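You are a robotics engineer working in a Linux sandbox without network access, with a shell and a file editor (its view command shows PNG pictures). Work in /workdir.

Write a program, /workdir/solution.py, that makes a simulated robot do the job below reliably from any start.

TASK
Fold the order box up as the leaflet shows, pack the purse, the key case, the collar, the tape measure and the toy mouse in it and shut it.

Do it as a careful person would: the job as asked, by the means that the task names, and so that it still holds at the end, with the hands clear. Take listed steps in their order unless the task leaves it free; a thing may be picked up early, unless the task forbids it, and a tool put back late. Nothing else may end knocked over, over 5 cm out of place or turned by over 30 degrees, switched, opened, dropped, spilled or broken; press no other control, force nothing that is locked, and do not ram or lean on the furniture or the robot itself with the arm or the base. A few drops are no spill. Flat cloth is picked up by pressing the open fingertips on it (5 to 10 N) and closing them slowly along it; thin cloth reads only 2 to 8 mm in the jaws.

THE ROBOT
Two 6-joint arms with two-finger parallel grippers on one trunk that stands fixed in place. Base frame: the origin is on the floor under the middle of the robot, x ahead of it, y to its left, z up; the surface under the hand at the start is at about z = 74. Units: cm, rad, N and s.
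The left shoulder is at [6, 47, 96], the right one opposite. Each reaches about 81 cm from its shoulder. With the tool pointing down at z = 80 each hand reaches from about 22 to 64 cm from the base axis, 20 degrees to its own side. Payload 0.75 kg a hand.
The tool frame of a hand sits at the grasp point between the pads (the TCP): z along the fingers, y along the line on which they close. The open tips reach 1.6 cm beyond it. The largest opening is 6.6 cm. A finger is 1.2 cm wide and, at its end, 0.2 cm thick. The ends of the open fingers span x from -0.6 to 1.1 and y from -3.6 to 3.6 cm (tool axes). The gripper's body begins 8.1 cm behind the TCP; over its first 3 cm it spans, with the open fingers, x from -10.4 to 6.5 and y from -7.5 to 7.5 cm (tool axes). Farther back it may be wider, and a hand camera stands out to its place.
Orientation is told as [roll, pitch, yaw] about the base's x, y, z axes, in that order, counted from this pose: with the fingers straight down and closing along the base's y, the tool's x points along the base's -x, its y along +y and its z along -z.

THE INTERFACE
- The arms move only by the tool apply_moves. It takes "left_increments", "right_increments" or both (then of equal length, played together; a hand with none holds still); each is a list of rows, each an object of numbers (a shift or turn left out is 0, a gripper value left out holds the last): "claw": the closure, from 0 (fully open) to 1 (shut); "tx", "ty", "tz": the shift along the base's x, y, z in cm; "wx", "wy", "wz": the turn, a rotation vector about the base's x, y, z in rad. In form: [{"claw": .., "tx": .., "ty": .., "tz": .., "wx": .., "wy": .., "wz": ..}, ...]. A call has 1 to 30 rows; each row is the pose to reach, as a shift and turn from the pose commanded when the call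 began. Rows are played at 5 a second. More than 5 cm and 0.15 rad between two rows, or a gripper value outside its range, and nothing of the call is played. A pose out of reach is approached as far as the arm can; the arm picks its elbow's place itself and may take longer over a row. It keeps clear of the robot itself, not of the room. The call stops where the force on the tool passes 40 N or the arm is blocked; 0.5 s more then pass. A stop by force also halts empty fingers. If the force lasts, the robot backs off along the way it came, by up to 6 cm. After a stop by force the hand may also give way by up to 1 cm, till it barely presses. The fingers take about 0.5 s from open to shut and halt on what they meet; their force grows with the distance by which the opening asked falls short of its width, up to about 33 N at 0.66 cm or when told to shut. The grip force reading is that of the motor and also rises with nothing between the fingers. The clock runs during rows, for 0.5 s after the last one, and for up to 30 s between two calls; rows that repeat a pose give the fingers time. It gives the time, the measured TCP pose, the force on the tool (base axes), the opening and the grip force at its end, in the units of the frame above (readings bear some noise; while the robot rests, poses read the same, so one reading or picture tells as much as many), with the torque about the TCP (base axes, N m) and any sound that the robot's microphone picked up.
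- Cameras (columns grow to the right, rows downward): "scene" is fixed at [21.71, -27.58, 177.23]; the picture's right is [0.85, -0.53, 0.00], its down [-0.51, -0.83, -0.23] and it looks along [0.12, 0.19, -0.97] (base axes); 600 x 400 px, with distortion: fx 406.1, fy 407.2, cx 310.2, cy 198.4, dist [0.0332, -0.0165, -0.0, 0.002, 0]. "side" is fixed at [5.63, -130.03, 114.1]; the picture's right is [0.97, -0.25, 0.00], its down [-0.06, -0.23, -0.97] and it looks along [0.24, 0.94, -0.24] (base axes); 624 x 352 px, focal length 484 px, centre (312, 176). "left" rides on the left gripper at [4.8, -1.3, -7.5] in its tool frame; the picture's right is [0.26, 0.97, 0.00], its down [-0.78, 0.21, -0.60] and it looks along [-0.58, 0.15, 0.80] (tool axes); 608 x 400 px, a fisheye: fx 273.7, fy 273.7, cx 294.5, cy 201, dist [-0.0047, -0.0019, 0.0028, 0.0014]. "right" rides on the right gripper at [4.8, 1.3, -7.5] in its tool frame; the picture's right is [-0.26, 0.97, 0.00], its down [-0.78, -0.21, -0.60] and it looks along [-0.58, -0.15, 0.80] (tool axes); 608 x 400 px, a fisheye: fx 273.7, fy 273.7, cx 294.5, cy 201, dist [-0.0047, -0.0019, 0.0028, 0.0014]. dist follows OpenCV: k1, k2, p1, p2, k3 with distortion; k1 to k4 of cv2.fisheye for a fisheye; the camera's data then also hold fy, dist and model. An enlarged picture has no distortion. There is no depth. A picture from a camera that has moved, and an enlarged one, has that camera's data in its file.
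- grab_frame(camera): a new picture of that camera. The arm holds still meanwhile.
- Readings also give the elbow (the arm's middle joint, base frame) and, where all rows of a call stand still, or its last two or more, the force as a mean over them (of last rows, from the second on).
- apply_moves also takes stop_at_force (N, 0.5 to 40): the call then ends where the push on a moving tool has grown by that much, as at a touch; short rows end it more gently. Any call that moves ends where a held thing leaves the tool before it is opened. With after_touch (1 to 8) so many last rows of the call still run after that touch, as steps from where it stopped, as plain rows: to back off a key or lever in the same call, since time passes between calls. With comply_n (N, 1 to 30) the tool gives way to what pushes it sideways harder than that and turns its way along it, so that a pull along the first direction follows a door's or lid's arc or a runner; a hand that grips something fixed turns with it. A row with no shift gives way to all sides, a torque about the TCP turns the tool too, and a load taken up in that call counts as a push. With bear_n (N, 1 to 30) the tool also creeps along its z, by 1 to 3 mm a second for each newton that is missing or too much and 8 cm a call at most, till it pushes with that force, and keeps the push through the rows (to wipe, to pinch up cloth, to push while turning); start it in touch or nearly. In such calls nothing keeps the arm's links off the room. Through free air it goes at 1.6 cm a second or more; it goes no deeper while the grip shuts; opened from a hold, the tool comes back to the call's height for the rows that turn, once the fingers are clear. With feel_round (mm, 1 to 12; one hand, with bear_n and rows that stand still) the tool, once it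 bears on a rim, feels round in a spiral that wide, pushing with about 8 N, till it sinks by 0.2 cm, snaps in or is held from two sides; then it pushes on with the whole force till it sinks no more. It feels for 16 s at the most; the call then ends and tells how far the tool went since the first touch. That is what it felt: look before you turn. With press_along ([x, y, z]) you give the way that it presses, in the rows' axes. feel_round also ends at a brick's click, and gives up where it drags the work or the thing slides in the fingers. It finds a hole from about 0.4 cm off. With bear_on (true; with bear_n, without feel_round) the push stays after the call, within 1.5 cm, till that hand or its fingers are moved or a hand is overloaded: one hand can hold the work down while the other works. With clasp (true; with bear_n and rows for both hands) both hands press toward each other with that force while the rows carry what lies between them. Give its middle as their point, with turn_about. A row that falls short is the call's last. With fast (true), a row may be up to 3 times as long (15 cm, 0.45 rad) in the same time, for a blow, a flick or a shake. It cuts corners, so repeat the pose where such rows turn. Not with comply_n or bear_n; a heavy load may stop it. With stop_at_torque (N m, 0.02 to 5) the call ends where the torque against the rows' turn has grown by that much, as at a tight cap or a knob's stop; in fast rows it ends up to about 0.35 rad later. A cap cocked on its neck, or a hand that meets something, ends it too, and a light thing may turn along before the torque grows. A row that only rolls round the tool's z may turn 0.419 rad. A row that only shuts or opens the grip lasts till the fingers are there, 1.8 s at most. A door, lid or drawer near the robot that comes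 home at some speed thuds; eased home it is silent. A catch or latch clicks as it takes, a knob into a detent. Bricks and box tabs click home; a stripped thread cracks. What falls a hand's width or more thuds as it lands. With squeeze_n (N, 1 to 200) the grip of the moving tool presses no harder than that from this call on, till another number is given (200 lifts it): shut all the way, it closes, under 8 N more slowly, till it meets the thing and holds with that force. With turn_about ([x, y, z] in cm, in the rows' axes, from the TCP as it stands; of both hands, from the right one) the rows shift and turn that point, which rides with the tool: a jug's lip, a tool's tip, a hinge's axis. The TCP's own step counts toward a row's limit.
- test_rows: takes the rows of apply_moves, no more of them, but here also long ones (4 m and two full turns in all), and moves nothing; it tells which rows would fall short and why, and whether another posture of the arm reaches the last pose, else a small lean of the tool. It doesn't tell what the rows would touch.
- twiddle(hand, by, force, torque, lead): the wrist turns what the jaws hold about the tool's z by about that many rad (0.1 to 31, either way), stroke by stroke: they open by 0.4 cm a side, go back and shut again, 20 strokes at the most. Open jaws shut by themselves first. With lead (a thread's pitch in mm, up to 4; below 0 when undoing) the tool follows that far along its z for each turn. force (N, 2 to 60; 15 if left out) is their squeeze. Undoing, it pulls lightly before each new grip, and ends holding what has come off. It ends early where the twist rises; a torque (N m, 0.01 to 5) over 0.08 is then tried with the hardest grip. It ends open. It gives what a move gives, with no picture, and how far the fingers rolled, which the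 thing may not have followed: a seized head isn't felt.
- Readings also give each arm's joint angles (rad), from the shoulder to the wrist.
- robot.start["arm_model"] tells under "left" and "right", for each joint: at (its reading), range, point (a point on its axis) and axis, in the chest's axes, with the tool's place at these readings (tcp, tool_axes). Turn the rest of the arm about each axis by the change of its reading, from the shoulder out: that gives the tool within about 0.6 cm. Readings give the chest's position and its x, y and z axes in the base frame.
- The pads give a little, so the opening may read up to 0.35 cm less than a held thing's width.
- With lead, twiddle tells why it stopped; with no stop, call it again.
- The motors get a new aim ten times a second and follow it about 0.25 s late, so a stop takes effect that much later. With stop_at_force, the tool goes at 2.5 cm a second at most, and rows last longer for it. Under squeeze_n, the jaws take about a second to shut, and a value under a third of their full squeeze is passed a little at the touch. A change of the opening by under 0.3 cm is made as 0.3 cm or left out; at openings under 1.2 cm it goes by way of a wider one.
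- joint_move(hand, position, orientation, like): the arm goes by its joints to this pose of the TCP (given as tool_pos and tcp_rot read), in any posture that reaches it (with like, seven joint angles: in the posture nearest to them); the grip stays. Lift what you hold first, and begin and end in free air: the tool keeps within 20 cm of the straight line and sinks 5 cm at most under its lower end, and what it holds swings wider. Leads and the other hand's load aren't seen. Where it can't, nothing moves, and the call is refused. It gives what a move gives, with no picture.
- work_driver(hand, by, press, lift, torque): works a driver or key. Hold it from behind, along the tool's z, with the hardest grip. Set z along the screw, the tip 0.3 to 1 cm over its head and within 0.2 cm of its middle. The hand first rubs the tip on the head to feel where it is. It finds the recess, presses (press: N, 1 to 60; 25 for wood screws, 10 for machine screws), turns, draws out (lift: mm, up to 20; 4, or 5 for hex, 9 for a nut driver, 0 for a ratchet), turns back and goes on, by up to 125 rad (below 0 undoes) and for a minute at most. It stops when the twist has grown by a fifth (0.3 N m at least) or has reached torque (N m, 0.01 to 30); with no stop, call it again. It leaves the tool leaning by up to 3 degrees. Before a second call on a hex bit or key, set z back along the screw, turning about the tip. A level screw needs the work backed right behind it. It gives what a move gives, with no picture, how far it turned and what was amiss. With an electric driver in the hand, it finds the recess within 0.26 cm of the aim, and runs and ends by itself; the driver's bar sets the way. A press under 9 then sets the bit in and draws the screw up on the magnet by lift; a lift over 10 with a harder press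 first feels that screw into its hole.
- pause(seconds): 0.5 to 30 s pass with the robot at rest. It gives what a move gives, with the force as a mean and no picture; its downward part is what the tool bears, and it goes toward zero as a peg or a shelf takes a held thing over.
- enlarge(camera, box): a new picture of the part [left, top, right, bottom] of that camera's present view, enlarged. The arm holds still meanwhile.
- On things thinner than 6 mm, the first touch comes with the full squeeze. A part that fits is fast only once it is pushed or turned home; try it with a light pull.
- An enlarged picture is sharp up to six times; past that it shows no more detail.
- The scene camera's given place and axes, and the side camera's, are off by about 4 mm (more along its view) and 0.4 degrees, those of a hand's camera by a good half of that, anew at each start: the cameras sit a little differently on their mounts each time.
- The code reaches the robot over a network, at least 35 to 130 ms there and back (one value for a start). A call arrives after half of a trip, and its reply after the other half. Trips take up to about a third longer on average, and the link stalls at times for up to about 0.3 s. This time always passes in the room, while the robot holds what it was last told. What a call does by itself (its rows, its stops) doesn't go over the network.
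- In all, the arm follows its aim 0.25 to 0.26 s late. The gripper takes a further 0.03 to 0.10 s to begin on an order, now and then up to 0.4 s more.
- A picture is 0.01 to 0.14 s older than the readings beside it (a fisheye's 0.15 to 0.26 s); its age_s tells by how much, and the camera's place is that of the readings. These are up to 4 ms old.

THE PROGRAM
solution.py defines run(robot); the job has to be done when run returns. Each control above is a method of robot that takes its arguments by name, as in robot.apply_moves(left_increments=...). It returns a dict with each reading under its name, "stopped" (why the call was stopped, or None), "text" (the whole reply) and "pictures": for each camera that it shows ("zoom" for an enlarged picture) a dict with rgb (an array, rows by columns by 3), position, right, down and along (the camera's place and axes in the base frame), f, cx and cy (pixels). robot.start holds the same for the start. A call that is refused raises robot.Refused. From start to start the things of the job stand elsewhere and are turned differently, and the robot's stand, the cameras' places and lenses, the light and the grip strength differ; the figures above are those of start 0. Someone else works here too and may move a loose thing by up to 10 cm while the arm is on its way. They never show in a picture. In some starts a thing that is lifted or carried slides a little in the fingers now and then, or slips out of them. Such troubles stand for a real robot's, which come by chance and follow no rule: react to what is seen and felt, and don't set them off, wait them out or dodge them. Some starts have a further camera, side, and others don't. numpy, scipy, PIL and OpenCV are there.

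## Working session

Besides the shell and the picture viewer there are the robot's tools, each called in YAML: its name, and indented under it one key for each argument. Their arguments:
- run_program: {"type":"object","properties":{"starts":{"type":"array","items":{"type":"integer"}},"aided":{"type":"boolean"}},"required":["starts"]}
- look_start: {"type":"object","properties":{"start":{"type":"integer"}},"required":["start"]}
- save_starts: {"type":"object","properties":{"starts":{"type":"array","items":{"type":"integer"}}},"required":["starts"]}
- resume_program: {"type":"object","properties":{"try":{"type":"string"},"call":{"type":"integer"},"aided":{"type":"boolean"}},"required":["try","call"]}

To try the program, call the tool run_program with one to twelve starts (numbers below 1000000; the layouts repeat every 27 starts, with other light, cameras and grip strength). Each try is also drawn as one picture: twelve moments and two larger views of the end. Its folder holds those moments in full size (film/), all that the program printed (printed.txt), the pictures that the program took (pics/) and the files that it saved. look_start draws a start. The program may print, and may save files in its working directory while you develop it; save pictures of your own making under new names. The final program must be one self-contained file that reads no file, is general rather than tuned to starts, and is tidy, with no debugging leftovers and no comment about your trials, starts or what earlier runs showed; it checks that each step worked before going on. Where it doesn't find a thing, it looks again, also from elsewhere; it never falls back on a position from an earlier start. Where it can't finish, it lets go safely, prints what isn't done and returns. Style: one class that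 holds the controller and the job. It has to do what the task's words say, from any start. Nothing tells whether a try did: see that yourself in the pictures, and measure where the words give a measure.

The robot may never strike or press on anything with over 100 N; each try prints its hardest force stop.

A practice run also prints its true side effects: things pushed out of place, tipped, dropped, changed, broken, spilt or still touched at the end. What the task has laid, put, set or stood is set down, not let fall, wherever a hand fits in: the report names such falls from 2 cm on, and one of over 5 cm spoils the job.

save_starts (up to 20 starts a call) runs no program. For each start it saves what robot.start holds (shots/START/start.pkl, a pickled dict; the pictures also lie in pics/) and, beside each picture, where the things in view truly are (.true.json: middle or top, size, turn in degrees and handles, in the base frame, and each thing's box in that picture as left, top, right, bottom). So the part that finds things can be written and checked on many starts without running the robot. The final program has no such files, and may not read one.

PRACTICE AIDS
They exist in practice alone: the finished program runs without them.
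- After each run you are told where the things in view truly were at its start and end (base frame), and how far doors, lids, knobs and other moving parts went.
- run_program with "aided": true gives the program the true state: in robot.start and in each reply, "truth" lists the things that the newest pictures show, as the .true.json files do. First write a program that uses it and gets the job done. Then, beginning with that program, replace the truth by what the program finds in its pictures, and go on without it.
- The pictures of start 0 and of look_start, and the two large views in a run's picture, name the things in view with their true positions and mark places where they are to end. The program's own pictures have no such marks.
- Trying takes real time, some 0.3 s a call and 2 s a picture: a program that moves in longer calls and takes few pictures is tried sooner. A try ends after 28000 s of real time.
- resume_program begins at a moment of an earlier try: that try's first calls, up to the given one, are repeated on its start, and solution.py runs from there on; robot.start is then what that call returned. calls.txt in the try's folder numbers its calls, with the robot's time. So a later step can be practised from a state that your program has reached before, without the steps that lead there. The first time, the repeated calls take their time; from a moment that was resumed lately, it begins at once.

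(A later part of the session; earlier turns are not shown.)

```bash
cd /workdir; cat src/00_head.py src/10_arms.py
```

```text
"""Folds the order box, packs the five goods in it and shuts it.

Units are cm, rad and s.  The box frame (u, v, z) has its origin under the middle of the base
panel, u across the box, v toward the front wall and z up from the table.
"""
import contextlib
import itertools
import re
from types import SimpleNamespace

import cv2
import numpy as np
from scipy import ndimage
from scipy.optimize import least_squares
from scipy.spatial.transform import Rotation

HANDS = ('left', 'right')
UP = np.array([0., 0., 1.])
HOME = np.diag([-1., 1., -1.])      # tool axes at roll = pitch = yaw = 0
JOINTS = [0, 1, 3, 4, 5, 6]         # the third reading belongs to no joint
ROW = ('tx', 'ty', 'tz', 'wx', 'wy', 'wz')
OPEN = 6.6
TIP = np.array([0.25, 0., 1.6])     # middle between the fingertips, in tool axes
CARD = 0.15
FREE = np.zeros(3)                  # no push
STIFFNESS = np.array([150, 290, 450, 95, 95, 20.]) * 100    # of the joints, N cm per rad

# Points on the outside of the shut fingers and of the gripper's body, in tool axes.
FINGERS = np.array([(.25 + side * (.6 + flare), finger * (.01 + out * (.2 + flare)), 1.6 - back)
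                    for back in (0, .8, 1.6, 2.4, 3.5, 5, 6.5, 8) for flare in [.36 * min(back, 6.5)]
                    for side in (-1, 0, 1) for finger in (-1, 1) for out in (0, 1)])
BODY = np.array([*itertools.product((-2.5, 2.5), (-7.5, -4, 0, 4, 7.5), (-8.1, -11)),
                 *itertools.product((-10.4, -6), (-3, 0, 3), (-9.5, -15)),
                 *itertools.product((4.5, 6.5), (-3, 0, 3), (-7.5, -11))])
FLY_X = 51.                         # the hands travel sideways no farther out than this
WORK = (53, 57, 63.5, 64), (17.5, 9, 7, -99)       # x and y of the line that the folding keeps to the right of

# The panels of the blank: what each hangs on, the way it lies from its crease, and its outline, which begins
# on that crease and runs anticlockwise.  Those on the far side (u > 0) are mirrored to the near side.
PANELS = {
    'base': (None, (0, 0), ((9.1, -8.45), (9.1, 8.45))),
    'front wall': ('base', (0, 1), ((9., 8.45), (9., 13.8))),
    'wall top': ('front wall', (0, 1), ((8.9, 13.8), (8.9, 14.3))),
    'inner wall': ('wall top', (0, 1), ((8.9, 14.3), (8.58, 19.69), (6.9, 19.69), (6.6, 19.89), (3.6, 19.89),
                                        (3.3, 19.69))),
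    'back wall': ('base', (0, -1), ((-9., -8.45), (-9., -14.))),
    'lid': ('back wall', (0, -1), ((-8.8, -14.), (-8.8, -30.1))),
    'flap': ('lid', (0, -1), ((-8.3, -30.1), (-7.1, -34.7))),
    'far wall': ('base', (1, 0), ((9.1, -8.2), (14.53, -8.2), (14.53, 8.25), (9.1, 8.25))),
    'far front ear': ('far wall', (0, 1), ((14.39, 8.25), (14.39, 12.25), (13.38, 14.29), (9.3, 14.29), (9.3, 8.25))),
    'far back ear': ('far wall', (0, -1), ((9.3, -8.2), (9.3, -14.09), (13.35, -14.09), (14.38, -12.08),
                                           (14.38, -8.2))),
    'far wing': ('lid', (1, 0), ((8.8, -29.59), (13.45, -27.73), (13.46, -19.5), (12.55, -17.67), (11.58, -16.18),
                                 (10.57, -15.1), (9.75, -14.58), (8.8, -14.3))),
}
for _name, (_parent, _way, _outline) in list(PANELS.items()):
    _mirrored = tuple((-u, v) for u, v in _outline[::-1])
    if _name.startswith('far'):
        PANELS[_name.replace('far', 'near')] = (_parent.replace('far', 'near'), (-_way[0], _way[1]), _mirrored)
    else:
        PANELS[_name] = (_parent, _way, _outline + _mirrored)

# Colours are log(red / green) and log(blue / green) against the white card.
WOOD, MAT = np.array([.165, -.27]), np.array([.3, -.04])
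# The goods in the order of packing: size, squareness of the outline, colour and its spread, range of
# brightness, and their place in the box.
GOODS = {name: SimpleNamespace(size=size, squareness=squareness, colour=colour, spread=spread, light=light, slot=slot)
         for name, size, squareness, colour, spread, light, slot in (
             ('toy mouse', (4.5, 2.6), 2, (.04, -.035), .14, (.22, .8), (0, 0)),
             ('key case', (5.6, 3.), 7, (-.44, -.29), .36, (.15, .9), (4.6, -3.4)),
             ('purse', (5., 4.2), 7, (-.33, .39), .4, (.15, .9), (-4.6, -3.2)),
             ('tape measure', (4.1, 4.1), 2, (.24, -1.05), .45, (.45, 1.3), (4.3, 2.7)),
             ('collar', (4., 4.), 2, (.56, -.03), .26, (.1, .6), (-4.3, 2.7)))}

# An arm's errors: zero, play and sag of each joint, then shift and turn of its camera's mount.
ERROR_MEAN = np.r_[np.zeros(12), np.radians([0, .2, .5, 0, 0, 0]), np.zeros(6)]
ERROR_SPREAD = np.r_[np.radians([1, 1, 1, 2.5, 1.5, 2.5]), np.radians([.08, .08, .08, .15, .1, .25]),
                     np.radians([.01, .6, 1, 1, 1, .01]), [.22] * 3, [.0045] * 3]


def spacing():
    """Weights on the panels' corners for points every half centimetre round them and just beyond; and their counts."""
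    outlines = [np.array(outline) for _, _, outline in PANELS.values()]
    corners, weights, counts = iter(np.eye(sum(map(len, outlines)))), [], []
    for outline in outlines:
        own, before = [next(corners) for _ in outline], len(weights)
        for k in range(len(outline)):
            count = int(2 * np.linalg.norm(outline[k] - outline[k - 1])) + 1
            weights += [[own[k - 1] + (own[k] - own[k - 1]) * (step + more) / count for more in (.5, .6)]
                        for step in range(count)]
        counts.append(len(weights) - before)
    return *np.moveaxis(weights, 1, 0), counts


BETWEEN = spacing()


class Trouble(Exception):
    """A step did not work out."""


def unit(v):
    return np.asarray(v, float) / np.linalg.norm(v)


def turn(rotvec):
    return cv2.Rodrigues(np.asarray(rotvec, float))[0]


def rotvec(matrix):
    return Rotation.from_matrix(matrix).as_rotvec()


def axes(fingers, closing):
    """Tool axes with the fingers along one direction, closing as nearly as can be along another."""
    z = unit(fingers)
    y = unit(closing - z * (z @ closing))
    return np.c_[np.cross(y, z), y, z]


def project(cam, points):
    x, y, z = np.moveaxis((points - cam.position) @ cam.axes, -1, 0)
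    k = cam.dist
    if cam.model == 'fisheye':
        r = np.hypot(x, y) + 1e-12
        t = np.minimum(np.arctan2(r, z), 1.5)
        gain = t * (1 + k[0] * t ** 2 + k[1] * t ** 4 + k[2] * t ** 6 + k[3] * t ** 8) / r
        x, y = x * gain, y * gain
    else:
        x, y = x / np.maximum(z, 1e-3), y / np.maximum(z, 1e-3)
        if k is not None:
            r = np.minimum(x * x + y * y, 2)
            gain = 1 + k[0] * r + k[1] * r ** 2 + k[4] * r ** 3
            x, y = (x * gain + 2 * k[2] * x * y + k[3] * (r + 2 * x * x),
                    y * gain + 2 * k[3] * x * y + k[2] * (r + 2 * y * y))
    return np.stack([cam.cx + cam.fx * x, cam.cy + cam.fy * y], -1)


def nudged(cam, change):
    """The camera shifted by change[:3] and turned by change[3:]."""
    return SimpleNamespace(**{**vars(cam), 'position': cam.position + change[:3],
                              'axes': turn(change[3:]) @ cam.axes})


def plan(scale, low=(10, -75), high=(85, 55)):
    """A grid of points on the table's plan, so many to the centimetre; rows run along x."""
    return np.stack(np.meshgrid(*(np.arange(a, b, 1 / scale) for a, b in zip(low, high)), indexing='ij'), -1)


def contrast(tint, light, size):
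    """How much each point differs from what lies so many points round it."""
    shade = np.clip(128 + 100 * np.dstack([tint, .3 * np.log(light)]), 0, 255).astype(np.uint8)
    return np.linalg.norm(shade.astype(float) - cv2.medianBlur(shade, size), axis=-1) / 100


def match(values, pattern):
    """The sum of the values under a pattern, for each of its places."""
    return cv2.matchTemplate(values.astype(np.float32), pattern.astype(np.float32), cv2.TM_CCORR)


def sample(image, pixels):
    """The picture's colours at these places; black beyond its border."""
    return np.stack([ndimage.map_coordinates(image[..., k], [pixels[..., 1], pixels[..., 0]], order=1)
                     for k in range(3)], -1)


class BoxJob:
    """The controller of the two arms and the job that they do."""

    def __init__(self, robot):
        self.robot = robot
        self.table = 74.
        self.box = np.array([40., 0, 0])        # x, y and yaw of the base panel
        self.folds = dict.fromkeys(PANELS, 0.)      # degrees by which each panel is turned up
        self.scene_error = np.zeros(6)
        self.scene = self.camera(robot.start['pictures']['scene'])
        self.views = []                 # pictures of the flat blank, for the calibration
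        self.places = []                # where the blank lay in them
        self.touches = []               # joint readings of fingertips that press on it
        self.white = {}                 # the card's colour in each camera
        self.heights = None             # of what stands about, over the plan of the table
        self.standing = False           # whether the box's walls are up
        self.goods = {}                 # x, y and yaw of each
        self.holder = None              # the hand that presses the box on the table
        self.carrying = False
        self.clicks = 0                 # heard so far
        self.leaflet = 99.              # x of the foot of the leaflet behind the work
        self.arms = {}
        for hand in HANDS:
            model = robot.start['arm_model'][hand]
            chest = np.array(robot.start['chest position'], float)
            axis = np.array(model['axis'], float)[JOINTS]
            self.arms[hand] = SimpleNamespace(
                at=np.array(model['at'])[JOINTS], limits=np.array(model['range'])[JOINTS],
                point=np.array(model['point'])[JOINTS] + chest, axis=axis / np.linalg.norm(axis, axis=1)[:, None],
                tcp=np.array(model['tcp']) + chest,
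                tool=Rotation.from_matrix(np.array(model['tool_axes']).T).as_matrix(),
                error=ERROR_MEAN.copy(), way=np.ones(6), opening=OPEN, lost=True, parked=False)
        self.take(robot.start)

    # ---------------------------------------------------------------- arms

    def take(self, reply):
        self.reply = reply
        self.clicks += sum(line.count('click') for line in reply['text'].splitlines() if line.startswith('heard'))
        for hand, arm in self.arms.items():
            arm.read = np.array(reply[hand + '_joint angles'])[JOINTS]

    def forward(self, arm, q):
        """TCP, tool axes, Jacobian and the weight on each joint, at joint angles q."""
        rot, shift, points, ways = np.eye(3), np.zeros(3), [], []
        for point, axis, angle in zip(arm.point, arm.axis, q - arm.at):
            points.append(rot @ point + shift)
            ways.append(rot @ axis)
            step = turn(ways[-1] * angle)
            rot, shift = step @ rot, step @ (shift - points[-1]) + points[-1]
        tcp, points, ways = rot @ arm.tcp + shift, np.array(points), np.array(ways)
        weight = np.zeros(6)
        for mass, centre, carriers in ((.35, points[2], 2), (.65, points[4], 3), (.25, tcp, 5)):
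            weight[:carriers] -= mass * np.cross(ways, centre - points)[:carriers, 2] / 100
        return SimpleNamespace(tcp=tcp, tool=rot @ arm.tool, points=points, weight=weight,
                               jacobian=np.vstack([np.cross(ways, tcp - points).T, ways.T]))

    def inverse(self, arm, tcp, tool, q):
        """Joint angles near q for this pose, or None."""
        q, scale = np.array(q, float), np.array([1, 1, 1, 30, 30, 30.])
        for _ in range(50):
            now = self.forward(arm, q)
            miss = np.r_[tcp - now.tcp, rotvec(tool @ now.tool.T)] * scale
            if np.abs(miss).max() < 2e-3:
                break
            jac = now.jacobian * scale[:, None]
            step = np.linalg.solve(jac.T @ jac + .3 * np.eye(6), jac.T @ miss)
            q += step * min(1, .3 / np.abs(step).max())
        inside = (q > arm.limits[:, 0] + .03).all() and (q < arm.limits[:, 1] - .03).all()
        return q if inside and np.abs(miss).max() < .05 and q[2] > .3 else None

    def posture(self, hand, tcp, tool):
        """The joint angles, with the elbow up and the forearm unrolled, for a pose; or None."""
        arm = self.arms[hand]
        was, out = arm.point[4] - arm.point[1], tcp - np.linalg.norm(arm.tcp - arm.point[4]) * tool[:, 2] - arm.point[1]
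        if np.linalg.norm(out) > np.linalg.norm(arm.point[[1, 4]] - arm.point[2], axis=1).sum() + 1:
            return None
        waist = arm.at[0] + arm.axis[0, 2] * np.arctan2(np.cross(was, out)[2], was[:2] @ out[:2])
        q = np.array([waist, .4, 1.4, 0, 1.2, 0])
        pose = self.forward(arm, q)
        q[5] = np.clip(rotvec(tool @ pose.tool.T) @ pose.jacobian[3:, 5], -2.9, 2.9)
        q = self.inverse(arm, tcp, tool, q)
        return q if q is not None and abs(q[3]) < 1.75 and q[4] > .15 else None

    def reaches(self, hand, point, tool):
        """Whether the fingertips come to a point with elbow and wrist still bent, and some roll to spare."""
        postures = (self.posture(hand, point - tool @ TIP - tool[:, 2] * back, tool) for back in (0, 8))
        return all(q is not None and q[2] > .42 and q[4] > .25 and abs(q[5]) < 2.8 for q in postures)

    @staticmethod
    def deviation(error, way, weight):
        """How far the joints truly stand from their readings."""
        return error[:6] + error[6:12] * way + error[12:18] * weight

    @staticmethod
    def lag(way, weight):
        """How far the joints' readings come to rest from their aim, by friction and weight."""
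        forth = np.array([-3, -4 + 16 * weight[1], -2, -4, -4, -3])
        back = np.array([3, 5 + 75 * weight[1], 14, 4, 4, 3])
        return ((way > 0) * forth + (way < 0) * back) / 1000

    def angles(self, hand):
        arm = self.arms[hand]
        return arm.read + self.deviation(arm.error, arm.way, self.forward(arm, arm.read).weight)

    def tip(self, hand, finger=0):
        """Where a fingertip (finger = 1 or -1, on the tool's y) or the middle between them is."""
        now = self.forward(self.arms[hand], self.angles(hand))
        return now.tcp + now.tool @ (TIP + [0, finger * self.arms[hand].opening / 2, 0])

    def aim(self, hand, finger=0):
        """Where it has been sent."""
        arm = self.arms[hand]
        return arm.goal[0] + arm.goal[1] @ (TIP + [0, finger * arm.opening / 2, 0])

    def synchronise(self, hand, rise=1.):
        """Rises a little by a move to an absolute pose, so that the commanded pose is known."""
        arm = self.arms[hand]
        now = self.forward(arm, arm.read)
        place = now.tcp + rise * UP
        self.take(self.robot.joint_move(hand=hand, position=place.tolist(),
                                        orientation=Rotation.from_matrix(now.tool @ HOME).as_euler('xyz').tolist()))
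        arm.command = self.inverse(arm, place, now.tool, arm.read)
        if arm.command is None:
            arm.command = arm.read.copy()
        arm.origin, arm.lost = (place, now.tool), False
        self.settle(hand)

    def settle(self, hand):
        """Takes the hand's present pose for its goal."""
        arm = self.arms[hand]
        arm.last = self.angles(hand)
        now = self.forward(arm, arm.last)
        arm.goal, arm.push = (now.tcp, now.tool), FREE

    def line(self, hand, stops, finger=0, step=1.5):
        """Poses along straight lines through stops of (fingertip, tool axes, opening, push); None keeps one."""
        arm = self.arms[hand]
        was, poses = (self.aim(hand, finger), arm.goal[1], arm.opening, arm.push), []
        for stop in stops:
            stop = (*stop, None, None, None) if isinstance(stop, tuple) else (stop, None, None, None)
            to = tuple(old if new is None else new for old, new in zip(was, stop))
            swing = rotvec(to[1] @ was[1].T)
            count = int(max(np.linalg.norm(to[0] - was[0]) / step, np.linalg.norm(swing) / .08,
                            abs(to[2] - was[2]) / (2 * step), np.linalg.norm(to[3] - was[3]) / 6)) + 1
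            for share in np.arange(1, count + 1) / count:
                point, opening, push = (was[k] + (to[k] - was[k]) * share for k in (0, 2, 3))
                tool = turn(swing * share) @ was[1]
                lever = tool @ (TIP + [0, finger * opening / 2, 0])
                poses.append((point - lever, tool, opening, np.r_[push, np.cross(lever, push)]))
            was = to
        return poses

    def commands(self, hand, poses):
        """The joint aims that bring the hand truly along these poses, with their pushes."""
        arm = self.arms[hand]
        q, last, way, plan = self.angles(hand), arm.last, arm.way, []
        for tcp, tool, opening, wrench in poses:
            q = self.inverse(arm, tcp, tool, q)
            if q is None:
                raise Trouble(f'the {hand} hand does not reach {tcp.round(1)}')
            pose = self.forward(arm, q)
            strain = pose.jacobian.T @ wrench / STIFFNESS
            moving = np.abs(q + .3 * strain - last) > .0015
            new_way = np.where(moving, np.sign(q + .3 * strain - last), way)
            friction = [self.deviation(arm.error, w, pose.weight) + self.lag(w, pose.weight) for w in (way, new_way)]
            if not plan and (new_way != way)[1:3].any():     # take up the friction before setting off
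                plan.append((arm.command + friction[0] - friction[1], arm.opening))
            way, last = new_way, np.where(moving, q + .3 * strain, last)
            before, aim = plan[-1][0] if plan else arm.command, q + strain - friction[1]
            shift, swing = np.linalg.norm((pose.jacobian @ (aim - before)).reshape(2, 3), axis=1)
            plan += [(part, opening) for part in np.linspace(before, aim, int(max(shift / 4.8, swing / .145)) + 2)[1:]]
        return plan, way, last

    def play(self, paths, rest=0, **options):
        """Moves the hands together along their poses and rests there for so many rows."""
        plans = {}
        for hand, poses in paths.items():
            arm = self.arms[hand]
            plans[hand], arm.way, arm.last = self.commands(hand, poses)
            arm.goal, arm.push, arm.parked = poses[-1][:2], poses[-1][3][:3], False
        count, first, slips = max(map(len, plans.values())) + rest, 0, 0
        while first < count:
            standing = {hand: [(arm.command, None)] for hand, arm in self.arms.items()}
            rows = {hand: self.rows(hand, [plan[min(k, len(plan) - 1)] for k in range(first, min(first + 30, count))])
                    for hand, plan in plans.items()}
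            stop = self.send(rows, **options)
            if not stop:
                first += 30
                continue
            # Card that touches both fingers passes for a held thing, and the robot stops when it lets go.
            slip, slips = re.search(r'row (\d+).*held thing left', stop), slips + 1
            if not slip or self.carrying or slips > 6:
                for hand, arm in self.arms.items():
                    arm.way = np.zeros(6)
                    self.settle(hand)
                raise Trouble(f'a move was stopped: {stop}')
            first, plans = first + int(slip[1]) - 1, {**standing, **plans}

    def rows(self, hand, plan):
        """The rows of one call for these joint aims and openings."""
        arm, rows = self.arms[hand], []
        for arm.command, opening in plan:
            pose = self.forward(arm, arm.command)
            row = np.r_[pose.tcp - arm.origin[0], rotvec(pose.tool @ arm.origin[1].T)]
            rows.append(dict(zip(ROW, row.round(6).tolist())))
            if opening not in (None, arm.opening):
                rows[-1]['claw'], arm.opening = float(np.clip(1 - opening / OPEN, 0, 1)), opening
        arm.origin = pose.tcp, pose.tool
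        return rows

    def send(self, rows, **options):
        """Plays rows; if they fail, it tells why, and both hands' aims are then where they stand."""
        try:
            self.take(self.robot.apply_moves(**{hand + '_increments': rows[hand] for hand in rows}, **options))
            stop = self.reply['stopped']
            for short in re.finditer(r'short by ([\d.]+) cm and ([\d.]+) rad', self.reply['text']):
                stop = stop or (short[0] if float(short[1]) > 1 or float(short[2]) > .1 else None)
                for hand in rows:
                    self.arms[hand].lost = True
        except self.robot.Refused as refusal:
            stop = str(refusal)
        if stop:
            for hand, arm in self.arms.items():
                pose = self.forward(arm, arm.read)
                arm.command, arm.origin, arm.lost = arm.read.copy(), (pose.tcp, pose.tool), True
                arm.opening = self.width(hand)
        return stop

    def width(self, hand):
        return float(np.clip(self.reply[hand + '_grip_width'], 0, OPEN))

    def move(self, hand, *stops, finger=0, step=1.5, rest=0, **options):
        self.play({hand: self.line(hand, stops, finger, step)}, rest, **options)

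    def flight(self, hand, point, tool, opening=None, finger=0, step=4.):
        """Poses of a flight through free air: the wrist unwinds, and the hand keeps back from the leaflets."""
        def straight(one, other):
            return np.linspace(one, other, int(np.ceil(abs(one[0] - other[0]) / 2.5)) + 1)[1:]

        arm = self.arms[hand]
        if arm.lost:
            self.synchronise(hand)
        opening = arm.opening if opening is None else opening
        tcp = point - tool @ (TIP + [0, finger * opening / 2, 0])
        start, end = self.angles(hand), self.posture(hand, tcp, tool)
        if end is None:
            raise Trouble(f'the {hand} hand does not reach {tcp.round(1)}')
        begin = self.forward(arm, start)
        first, last = (np.minimum(place, [FLY_X, np.inf, np.inf]) for place in (begin.tcp, tcp))
        speeds = [self.forward(arm, start + (end - start) * share).jacobian @ (end - start) for share in (0, .5, 1)]
        count = int(max(max(np.linalg.norm(s[:3]) / step, np.linalg.norm(s[3:]) / .125) for s in speeds)) + 2
        poses = [(place, begin.tool, arm.opening) for place in straight(begin.tcp, first)]
        for share in np.arange(1, count + 1) / count:
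            pose, place = self.forward(arm, start + (end - start) * share), first + (last - first) * share
            poses.append((np.r_[place[:2], max(place[2], pose.tcp[2])], pose.tool,
                          arm.opening + (opening - arm.opening) * share))
        poses += [(place, tool, opening) for place in straight(last, tcp)]
        return [(*pose, np.zeros(6)) for pose in poses]

    def fly(self, hand, point, tool, opening=None, finger=0, rest=0):
        self.play({hand: self.flight(hand, point, tool, opening, finger)}, rest)

    def grip(self, hand, opening, newtons, rows=1):
        """Closes the fingers toward an opening, no harder than that; gives the opening they come to."""
        self.send({hand: [{'claw': 1 - opening / OPEN}] * rows}, squeeze_n=newtons)
        self.arms[hand].opening = self.width(hand)
        return self.arms[hand].opening

    def wait(self, seconds):
        self.take(self.robot.pause(seconds=seconds))

    def park(self, *hands):
        """Draws the hands back and takes them out of the scene camera's view of the work."""
        hands, low = [hand for hand in hands if not self.arms[hand].parked], {}
        for hand in hands:
            fingers, height = self.arms[hand].goal[1][:, 2], self.aim(hand)[2] - self.table
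            if height < 8:
                low[hand] = self.line(hand, [(self.aim(hand) + .6 * UP, None, None, FREE),
                                             self.aim(hand) + (9 - height) * fingers / min(fingers[2], -.7)], step=2.5)
        if low:
            self.play(low)
        if hands:
            self.play({hand: self.flight(hand, np.array([26, 46 if hand == 'left' else -52, self.table + 27]), HOME)
                       for hand in hands}, rest=1)
        for hand in hands:
            self.arms[hand].parked = True
            self.holder = None if hand == self.holder else self.holder

    def let_go(self):
        """Opens the fingers and parks the hands."""
        self.carrying = False
        for hand in HANDS:
            if not self.arms[hand].parked:
                self.grip(hand, min(OPEN, self.width(hand) + 1), 200)
                self.settle(hand)
        try:
            self.park(*HANDS)
        except Trouble:     # no straight way leads out of this posture
            for hand in HANDS:
                self.synchronise(hand, 0 if self.arms[hand].parked else 12)
            self.park(*HANDS)

    def recover(self, trouble):
        print(f'Trying again, as {trouble}.')
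        self.let_go()
```

```bash
cd /workdir; cat src/20_sight.py
```

```text
    # ---------------------------------------------------------------- cameras

    @staticmethod
    def camera(picture):
        return SimpleNamespace(
            image=cv2.GaussianBlur(np.asarray(picture['rgb'], np.float32), (0, 0), .6),
            position=np.array(picture['position'], float),
            axes=np.array([picture['right'], picture['down'], picture['along']], float).T,
            fx=picture['f'], fy=picture.get('fy', picture['f']), cx=picture['cx'], cy=picture['cy'],
            dist=picture.get('dist'), model=picture.get('model'))

    def overhead(self, centre=None, radius=None):
        """A picture of the scene camera, enlarged about a point if one is given."""
        if centre is None:
            picture = self.robot.grab_frame(camera='scene')['pictures']['scene']
        else:
            size = np.array(self.scene.image.shape[1::-1], float)
            half = size * min(.5, self.scene.fx * radius / np.linalg.norm(centre - self.scene.position) / size[1])
            middle = np.clip(project(self.scene, centre), half, size - half)
            box = np.r_[middle - half, middle + half].round().astype(int).tolist()
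            picture = self.robot.enlarge(camera='scene', box=box)['pictures']['zoom']
        cam = self.camera(picture)
        cam.hand, cam.given = None, (cam.position, cam.axes)
        return nudged(cam, self.scene_error)

    def snap(self, hand):
        """A picture of a hand's camera, placed where that camera truly is."""
        arm, reply = self.arms[hand], self.reply
        cam = self.camera(self.robot.grab_frame(camera=hand)['pictures'][hand])
        tool = Rotation.from_euler('xyz', reply[hand + '_tcp_rot']).as_matrix() @ HOME
        cam.mount = tool.T @ (cam.position - reply[hand + '_tool_pos']), tool.T @ cam.axes
        cam.hand, cam.read, cam.way = hand, arm.read.copy(), arm.way.copy()
        cam.weight = self.forward(arm, arm.read).weight
        cam.position, cam.axes = self.mounted(cam, arm.error)
        return cam

    def mounted(self, cam, error):
        pose = self.forward(self.arms[cam.hand], cam.read + self.deviation(error, cam.way, cam.weight))
        return pose.tcp + pose.tool @ (cam.mount[0] + error[18:21]), pose.tool @ turn(error[21:]) @ cam.mount[1]

    # ---------------------------------------------------------------- the blank

    def at(self, u, v, z=0., box=None):
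        x, y, _ = self.box if box is None else box
        return self.along(u, v, z, box) + [x, y, self.table]

    def along(self, u, v, z=0., box=None):
        yaw = (self.box if box is None else box)[2]
        return np.stack(np.broadcast_arrays(u, v, z), -1) @ turn(yaw * UP).T

    def local(self, point):
        return (point - self.at(0, 0)) @ turn(self.box[2] * UP)

    def panels(self, box=None, folds=None):
        """The corners of every panel, in the base frame."""
        box, folds = self.box if box is None else box, self.folds.values() if folds is None else folds
        frames, corners = {None: (turn(box[2] * UP), self.at(0, 0, CARD / 2, box))}, []
        for (name, (parent, (du, dv), outline)), degrees in zip(PANELS.items(), folds):
            (rot, shift), outline = frames[parent], np.c_[outline, np.zeros(len(outline))]
            step = turn(np.radians(degrees) * np.array([dv, -du, 0]))
            frames[name] = rot, shift = rot @ step, shift + rot @ (outline[0] - step @ outline[0])
            corners.append(outline @ rot.T + shift + CARD / 2 * UP)
        return corners

    @staticmethod
    def rim(panels):
        """Points all round each panel, and points a little farther along its edge."""
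        corners = np.concatenate(panels)
        return BETWEEN[0] @ corners, BETWEEN[1] @ corners

    @staticmethod
    def silhouette(polygons, shape):
        mask = np.zeros(shape[:2], np.uint8)
        for polygon in polygons:
            cv2.fillPoly(mask, [np.clip(polygon * 8, -1e5, 1e5).round().astype(np.int32)], 1, shift=3)
        return mask

    def edges(self, cam, panels, reach):
        """Seeks the box's outline against the table, up to reach pixels off: which rim points, where, which way."""
        points, ahead = self.rim(panels)
        pixels = project(cam, points)
        run = project(cam, ahead) - pixels
        out = run[:, ::-1] * [1, -1] / (np.linalg.norm(run, axis=1)[:, None] + 1e-9)
        polygons = np.split(pixels, np.cumsum(BETWEEN[2])[:-1])
        mask = self.silhouette(polygons, cam.image.shape)
        inside = [np.max([ndimage.map_coordinates(mask, (pixels + side * gap * out).T[::-1], order=0)
                          for gap in (2.5, 4, 6)], 0).astype(int) for side in (-1, 1)]
        out *= (inside[0] - inside[1])[:, None]
        # The outside of a standing panel takes on the table's colour, so that its top would pass for its foot.
        normals = [unit(np.cross(corners[1] - corners[0], corners[-1] - corners[0])) for corners in panels]
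        dull = self.silhouette([polygon for polygon, corners, normal in zip(polygons, panels, normals)
                                if normal @ (cam.position - corners[0]) < 0 and normal[2] > -.7], cam.image.shape)
        out *= 1 - ndimage.map_coordinates(dull, (pixels - 2 * out).T[::-1], order=0)[:, None]
        steps = np.arange(-reach - 3, reach + 3.01, .5)
        colour = sample(cam.image, pixels[:, None] + steps[:, None] * out[:, None]) + 5
        red, blue = colour[..., 0], colour[..., 2]
        drop = blue[:, 4:-8] - blue[:, 8:-4]
        pale = np.log(blue / red)
        card = (pale[:, :-12] - pale[:, 12:] > .15) & (blue[:, :-12] > 80) & (red[:, 12:] > .45 * red[:, :-12])
        score, rows = np.where(card, drop, 0), np.arange(len(points))
        best = np.clip(score.argmax(1), 1, drop.shape[1] - 2)
        before, peak, after = (drop[rows, best + k] for k in (-1, 0, 1))
        found = (score[rows, best] > 10) & (peak >= before) & (peak >= after)
        offset = steps[6:-6][best] + .25 * (before - after) / np.minimum(before - 2 * peak + after, -1e-3)
        return found, (pixels + offset[:, None] * out)[found], out[found]

    def register(self, cam, reaches):
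        """Places the camera so that the flat blank fits its picture; None if it does not."""
        def misses(x):
            return np.r_[((project(nudged(cam, x), points) - pixels) * out).sum(1), .3 * x[:3], 3 * x[3:]]

        panels, change = self.panels(), np.zeros(6)
        for reach in reaches:
            found, pixels, out = self.edges(nudged(cam, change), panels, reach)
            if found.sum() < 40:
                return None
            points = self.rim(panels)[0][found]
            fit = least_squares(misses, change, loss='cauchy', f_scale=max(reach / 6, .3))
            change = fit.x
        if (np.abs(fit.fun[:-6]) < .5).sum() < max(40, .7 * found.sum()):
            return None
        placed = nudged(cam, change)
        spread = np.linalg.inv(fit.jac.T @ fit.jac) * .3 ** 2
        return SimpleNamespace(position=self.local(placed.position), axes=turn(-self.box[2] * UP) @ placed.axes,
                               spread=spread)

    def locate(self, cam, reaches=(16, 8, 4, 2), least=50):
        """Fits the box's place and its folds to its outline in a picture; True if they fit."""
        def misses(x):
            off = ((project(cam, self.rim(self.panels(x[:3], x[3:]))[0][found]) - pixels) * out).sum(1)
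            return np.r_[off / np.sqrt(1 + (off / max(reach / 5, .6)) ** 2), (x - expected) / doubt]

        expected = x = np.r_[self.box, list(self.folds.values())]
        doubt = np.array([3, 3, .2] + [3 if degrees else .2 for degrees in self.folds.values()])
        for reach in reaches:
            found, pixels, out = self.edges(cam, self.panels(x[:3], x[3:]), reach)
            if found.sum() < least:
                return False
            fit = least_squares(misses, x, x_scale=doubt, max_nfev=12)
            x = fit.x
        spread = np.sqrt(np.diag(np.linalg.inv(fit.jac.T @ fit.jac)))
        fitting = (np.abs(fit.fun[:-len(x)]) < .5).sum()
        self.quality = found.sum(), (np.abs(fit.fun[:-len(x)]) < .5).sum(), spread[:3] * [1, 1, 20]  #D
        if fitting < max(least, .6 * found.sum()) or (spread[:3] * [1, 1, 20]).max() > .25:
            return False
        self.box = x[:3]
        self.seen = dict(zip(PANELS, x[3:]))  #D
        return True

    def judge(self, cam, names, settings, slack=0):
        """Takes that setting of these panels' folds which fits a picture best, by outline and brown cut edges.

        The outline may lie so many pixels off as slack tells.
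        """
        def outlines(setting):
            panels = self.panels(folds={**self.folds, **dict(zip(names, setting))}.values())
            return np.split(project(cam, self.rim(panels)[0]), np.cumsum(BETWEEN[2])[:-1])

        rgb = (cam.image + 4) / self.white[cam.hand]
        pale, light = np.log(rgb[..., 2] / rgb[..., 0]), rgb.max(-1)
        card = np.where(light > .25, np.clip((pale + .22) / .1, -1, np.clip((light - .4) / .2, 0, 1)), -.1)
        card = np.pad(card, slack)
        lines = cv2.dilate(cv2.morphologyEx(pale, cv2.MORPH_BLACKHAT, np.ones((7, 7))), np.ones((3, 3)))
        lines = np.clip(lines / .12, 0, 1) * ndimage.binary_erosion(light > .25, iterations=3)
        if 'ear' in names[0]:       # an ear shows against the base, while the box's own outline would mislead
            lines *= ndimage.binary_erosion(self.silhouette(outlines([90]), pale.shape), iterations=7)
        scores = []
        for setting in settings:
            polygons = outlines(setting)
            own = np.concatenate([polygon for name, polygon in zip(PANELS, polygons) if name in names])
            _, best, _, shift = cv2.minMaxLoc(match(card, self.silhouette(polygons, pale.shape)))
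            scores.append(best + 30 * ndimage.map_coordinates(lines, (own + shift - slack).T[::-1], order=1).sum())
        self.folds.update(zip(names, settings[np.argmax(scores)]))

    def plan_view(self, cam, grid, height=0.):
        """The picture's colours at these points of the table's plan."""
        return sample(cam.image, project(cam, np.insert(grid, 2, self.table + height, -1))) + 4

    def balance(self, cam):
        """Notes the colour of white in this camera: by the flat blank and, as that may glare, the wood round it."""
        card, wood = (self.at(*plan(1, (-13 - more, -28 - more), (13 + more, 13 + more)).reshape(-1, 2).T)[:, :2]
                      for more in (0, 12))
        colours = self.plan_view(cam, card)
        self.white[cam.hand] = np.median(colours[colours[:, 1] > .75 * np.percentile(colours[:, 1], 95)], 0)
        tint, light = self.tints(cam, wood)
        tint = tint[(np.linalg.norm(tint - WOOD, axis=1) < .15) & (light > .5)]
        if len(tint) > 50:
            self.white[cam.hand][::2] *= np.exp(np.median(tint, 0) - WOOD)

    def tints(self, cam, grid, height=0.):
        """Colour and brightness at these points of the table's plan."""
        rgb = self.plan_view(cam, grid, height) / self.white[cam.hand]
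        return np.log(rgb[..., ::2] / rgb[..., 1:2]), rgb.max(-1)

    def search(self, cam):
        """Seeks the box, folded as it should be by now, anywhere on the table."""
        view = self.plan_view(cam, plan(2))
        pale, bright = np.log(view[..., 2] / view[..., 0]), view[..., 1]
        lit = bright > .55 * np.percentile(bright, 90)
        card = np.where(lit & (pale > np.percentile(pale[lit], [20, 85]).mean()), 1, -1).astype(np.float32)
        card = cv2.copyMakeBorder(card, 80, 80, 80, 80, cv2.BORDER_CONSTANT, value=-1)
        best, (x, y, turned) = (-np.inf,), self.box
        for yaw in turned + np.radians(np.arange(-60, 61, 3) if self.places else np.arange(-180, 180, 3)):
            rays = (corners - cam.position for corners in self.panels((x, y, yaw)))
            shadows = (cam.position + ray * (self.table - cam.position[2]) / ray[:, 2:] for ray in rays)
            inside = self.silhouette([(shadow[:, 1::-1] - [y, x]) * 2 + 80 for shadow in shadows], (161, 161))
            ring = cv2.dilate(inside, np.ones((11, 11))) - inside
            score = match(card, inside / inside.sum() - ring / ring.sum())
            if self.places:
                score -= np.linalg.norm(plan(2) - [x, y], axis=-1) > 16
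            row, column = np.unravel_index(score.argmax(), score.shape)
            best = max(best, (score.max(), 10 + row / 2, -75 + column / 2, yaw))
        self.box = np.array(best[1:])

    def look(self):
        """Finds the box afresh; the hands go out of the view, though one that holds it only if it must."""
        self.park(*(hand for hand in HANDS if hand != self.holder))
        was = self.box
        for attempt in range(3):
            if attempt:
                self.park(*HANDS)
                self.search(self.overhead())
            if self.locate(self.overhead(self.at(0, -7), 30 + 6 * attempt), least=50 if self.holder else 80):
                return
            self.box = was
        raise Trouble('the box is not to be seen')

    def viewpoints(self, hand):
        """Fingertip places and tool axes from which a hand sees the flat blank, with its joints set variously."""
        side = 1 if hand == 'left' else -1
        for u, v, z, lean, yaw in ((-8, 13, 15, 0, -70), (4, 12, 14, 20, -130), (3, 10, 14, 30, -80),
                                   (-10, 7, 14, 20, 10), (-6, 20, 12, 0, -110), (-10, 10, 14, 0, -20)):
            tool = turn([-side * np.radians(lean), 0, 0]) @ turn(side * np.radians(yaw) * UP) @ HOME
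            point = np.maximum(self.at(u, side * (v + 3) - 3, z), [29, -99, 0])
            for nearer in range(0, 24, 2):
                q = self.posture(hand, point + [0, side * nearer, 0] - tool @ TIP, tool)
                if q is not None and q[2] > .6:
                    yield point + [0, side * nearer, 0], tool
                    break

    def survey(self, hand):
        """Looks at the flat blank from overhead and from all round, and fits the errors; the hands are parked."""
        for attempt in range(4):
            self.search(self.overhead())
            cam, place, views = self.overhead(self.at(0, -7), 33 + 2 * attempt), len(self.places), []
            seen = self.register(cam, (16, 8, 4, 2))
            if not seen:
                continue
            self.places.append(self.box.copy())
            self.views.append((None, place, cam.given, seen))
            self.calibrate()
            for point, tool in self.viewpoints(hand):
                self.fly(hand, point + attempt * UP, tool, OPEN, rest=2)
                cam = self.snap(hand)
                seen = self.register(cam, (35, 20, 10, 4, 2))
                if seen:
                    if hand not in self.white:
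                        self.balance(cam)
                    cam.image = None
                    views.append((hand, place, cam, seen))
            self.look()
            print('  views', hand, len(views), self.box - self.places[place])  #D
            if len(views) >= 4 - attempt // 2 and np.abs((self.box - self.places[place]) * [1, 1, 20]).max() < .3:
                self.views += views
                return self.calibrate()
        raise Trouble(f'the {hand} hand does not get a good look at the flat box')

    def sound(self, hand):
        """Presses the fingertips on the flat blank here and there, which tells how high they truly are."""
        arm = self.arms[hand]
        for u, v in ((-11, -23), (11, -23), (12, 0), (6, 17), (-6, 17), (-11, 0)):
            distance = np.linalg.norm((self.at(u, v) - arm.point[1])[:2])
            lean = np.clip(1.3 * (distance - 48), 0, 30)
            spot = self.at(u, v, CARD - .05 + .6 * np.sin(np.radians(lean)))
            tool = self.leaning(hand, spot, lean)
            if distance > 30 and spot[0] > 26 and self.reaches(hand, spot, tool):
                self.fly(hand, spot + 7 * UP, tool, 0)
                self.touch_down(hand, spot, 13)
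                self.touches.append((hand, arm.read.copy(), arm.way.copy(), spot[2] - self.table))
                print('  touch', hand, spot[:2], round(self.tip(hand)[2] - spot[2], 2))  #D
                self.move(hand, (spot + UP, None, None, FREE), spot + 7 * UP, step=2.5)
        self.park(hand)

    def calibrate(self):
        """Fits the arms' errors, the scene camera's and the blank's places to all views and touches of the blank."""
        floor = np.diag([.04] * 3 + [.002] * 3) ** 2
        weights = [np.linalg.cholesky(np.linalg.inv(seen.spread + (floor if hand else floor / 100))).T
                   for hand, _, _, seen in self.views]

        def misses(x):
            errors, scene, places = dict(zip(HANDS, x[:48].reshape(2, 24))), x[48:54], x[55:].reshape(-1, 3)
            out = [(errors[hand] - ERROR_MEAN) / ERROR_SPREAD for hand in HANDS]
            out += [scene / ([.5] * 3 + [.007] * 3), [(x[54] - 74) / .3], (places - self.places).ravel() / 5]
            for (hand, place, cam, seen), weight in zip(self.views, weights):
                position, rot = (self.mounted(cam, errors[hand]) if hand else
                                 (cam[0] + scene[:3], turn(scene[3:]) @ cam[1]))
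                frame = turn(places[place, 2] * UP)
                out.append(weight @ np.r_[frame @ seen.position + [*places[place, :2], x[54]] - position,
                                          rotvec(frame @ seen.axes @ rot.T)])
            for hand, read, way, height in self.touches:
                arm = self.arms[hand]
                pose = self.forward(arm, read + self.deviation(errors[hand], way, self.forward(arm, read).weight))
                out.append([((pose.tcp + pose.tool @ TIP)[2] - x[54] - height) / .07])
            return np.concatenate(out)

        start = np.r_[self.arms['left'].error, self.arms['right'].error, self.scene_error, self.table,
                      np.ravel(self.places)]
        fit = least_squares(misses, start, x_scale='jac', max_nfev=10)
        fit = least_squares(misses, fit.x, loss='soft_l1', f_scale=2, x_scale='jac', max_nfev=15)
        self.arms['left'].error, self.arms['right'].error = fit.x[:24], fit.x[24:48]
        self.scene_error, self.table = fit.x[48:54], fit.x[54]
        self.places = list(fit.x[55:].reshape(-1, 3))
        self.box = self.places[-1].copy()
        print('  calibrated', self.table.round(2), fit.fun[len(fit.fun) - len(self.touches):] * .07, *(arm.error[18:21] for arm in self.arms.values()))  #D
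        for hand in HANDS:
            self.settle(hand)
```

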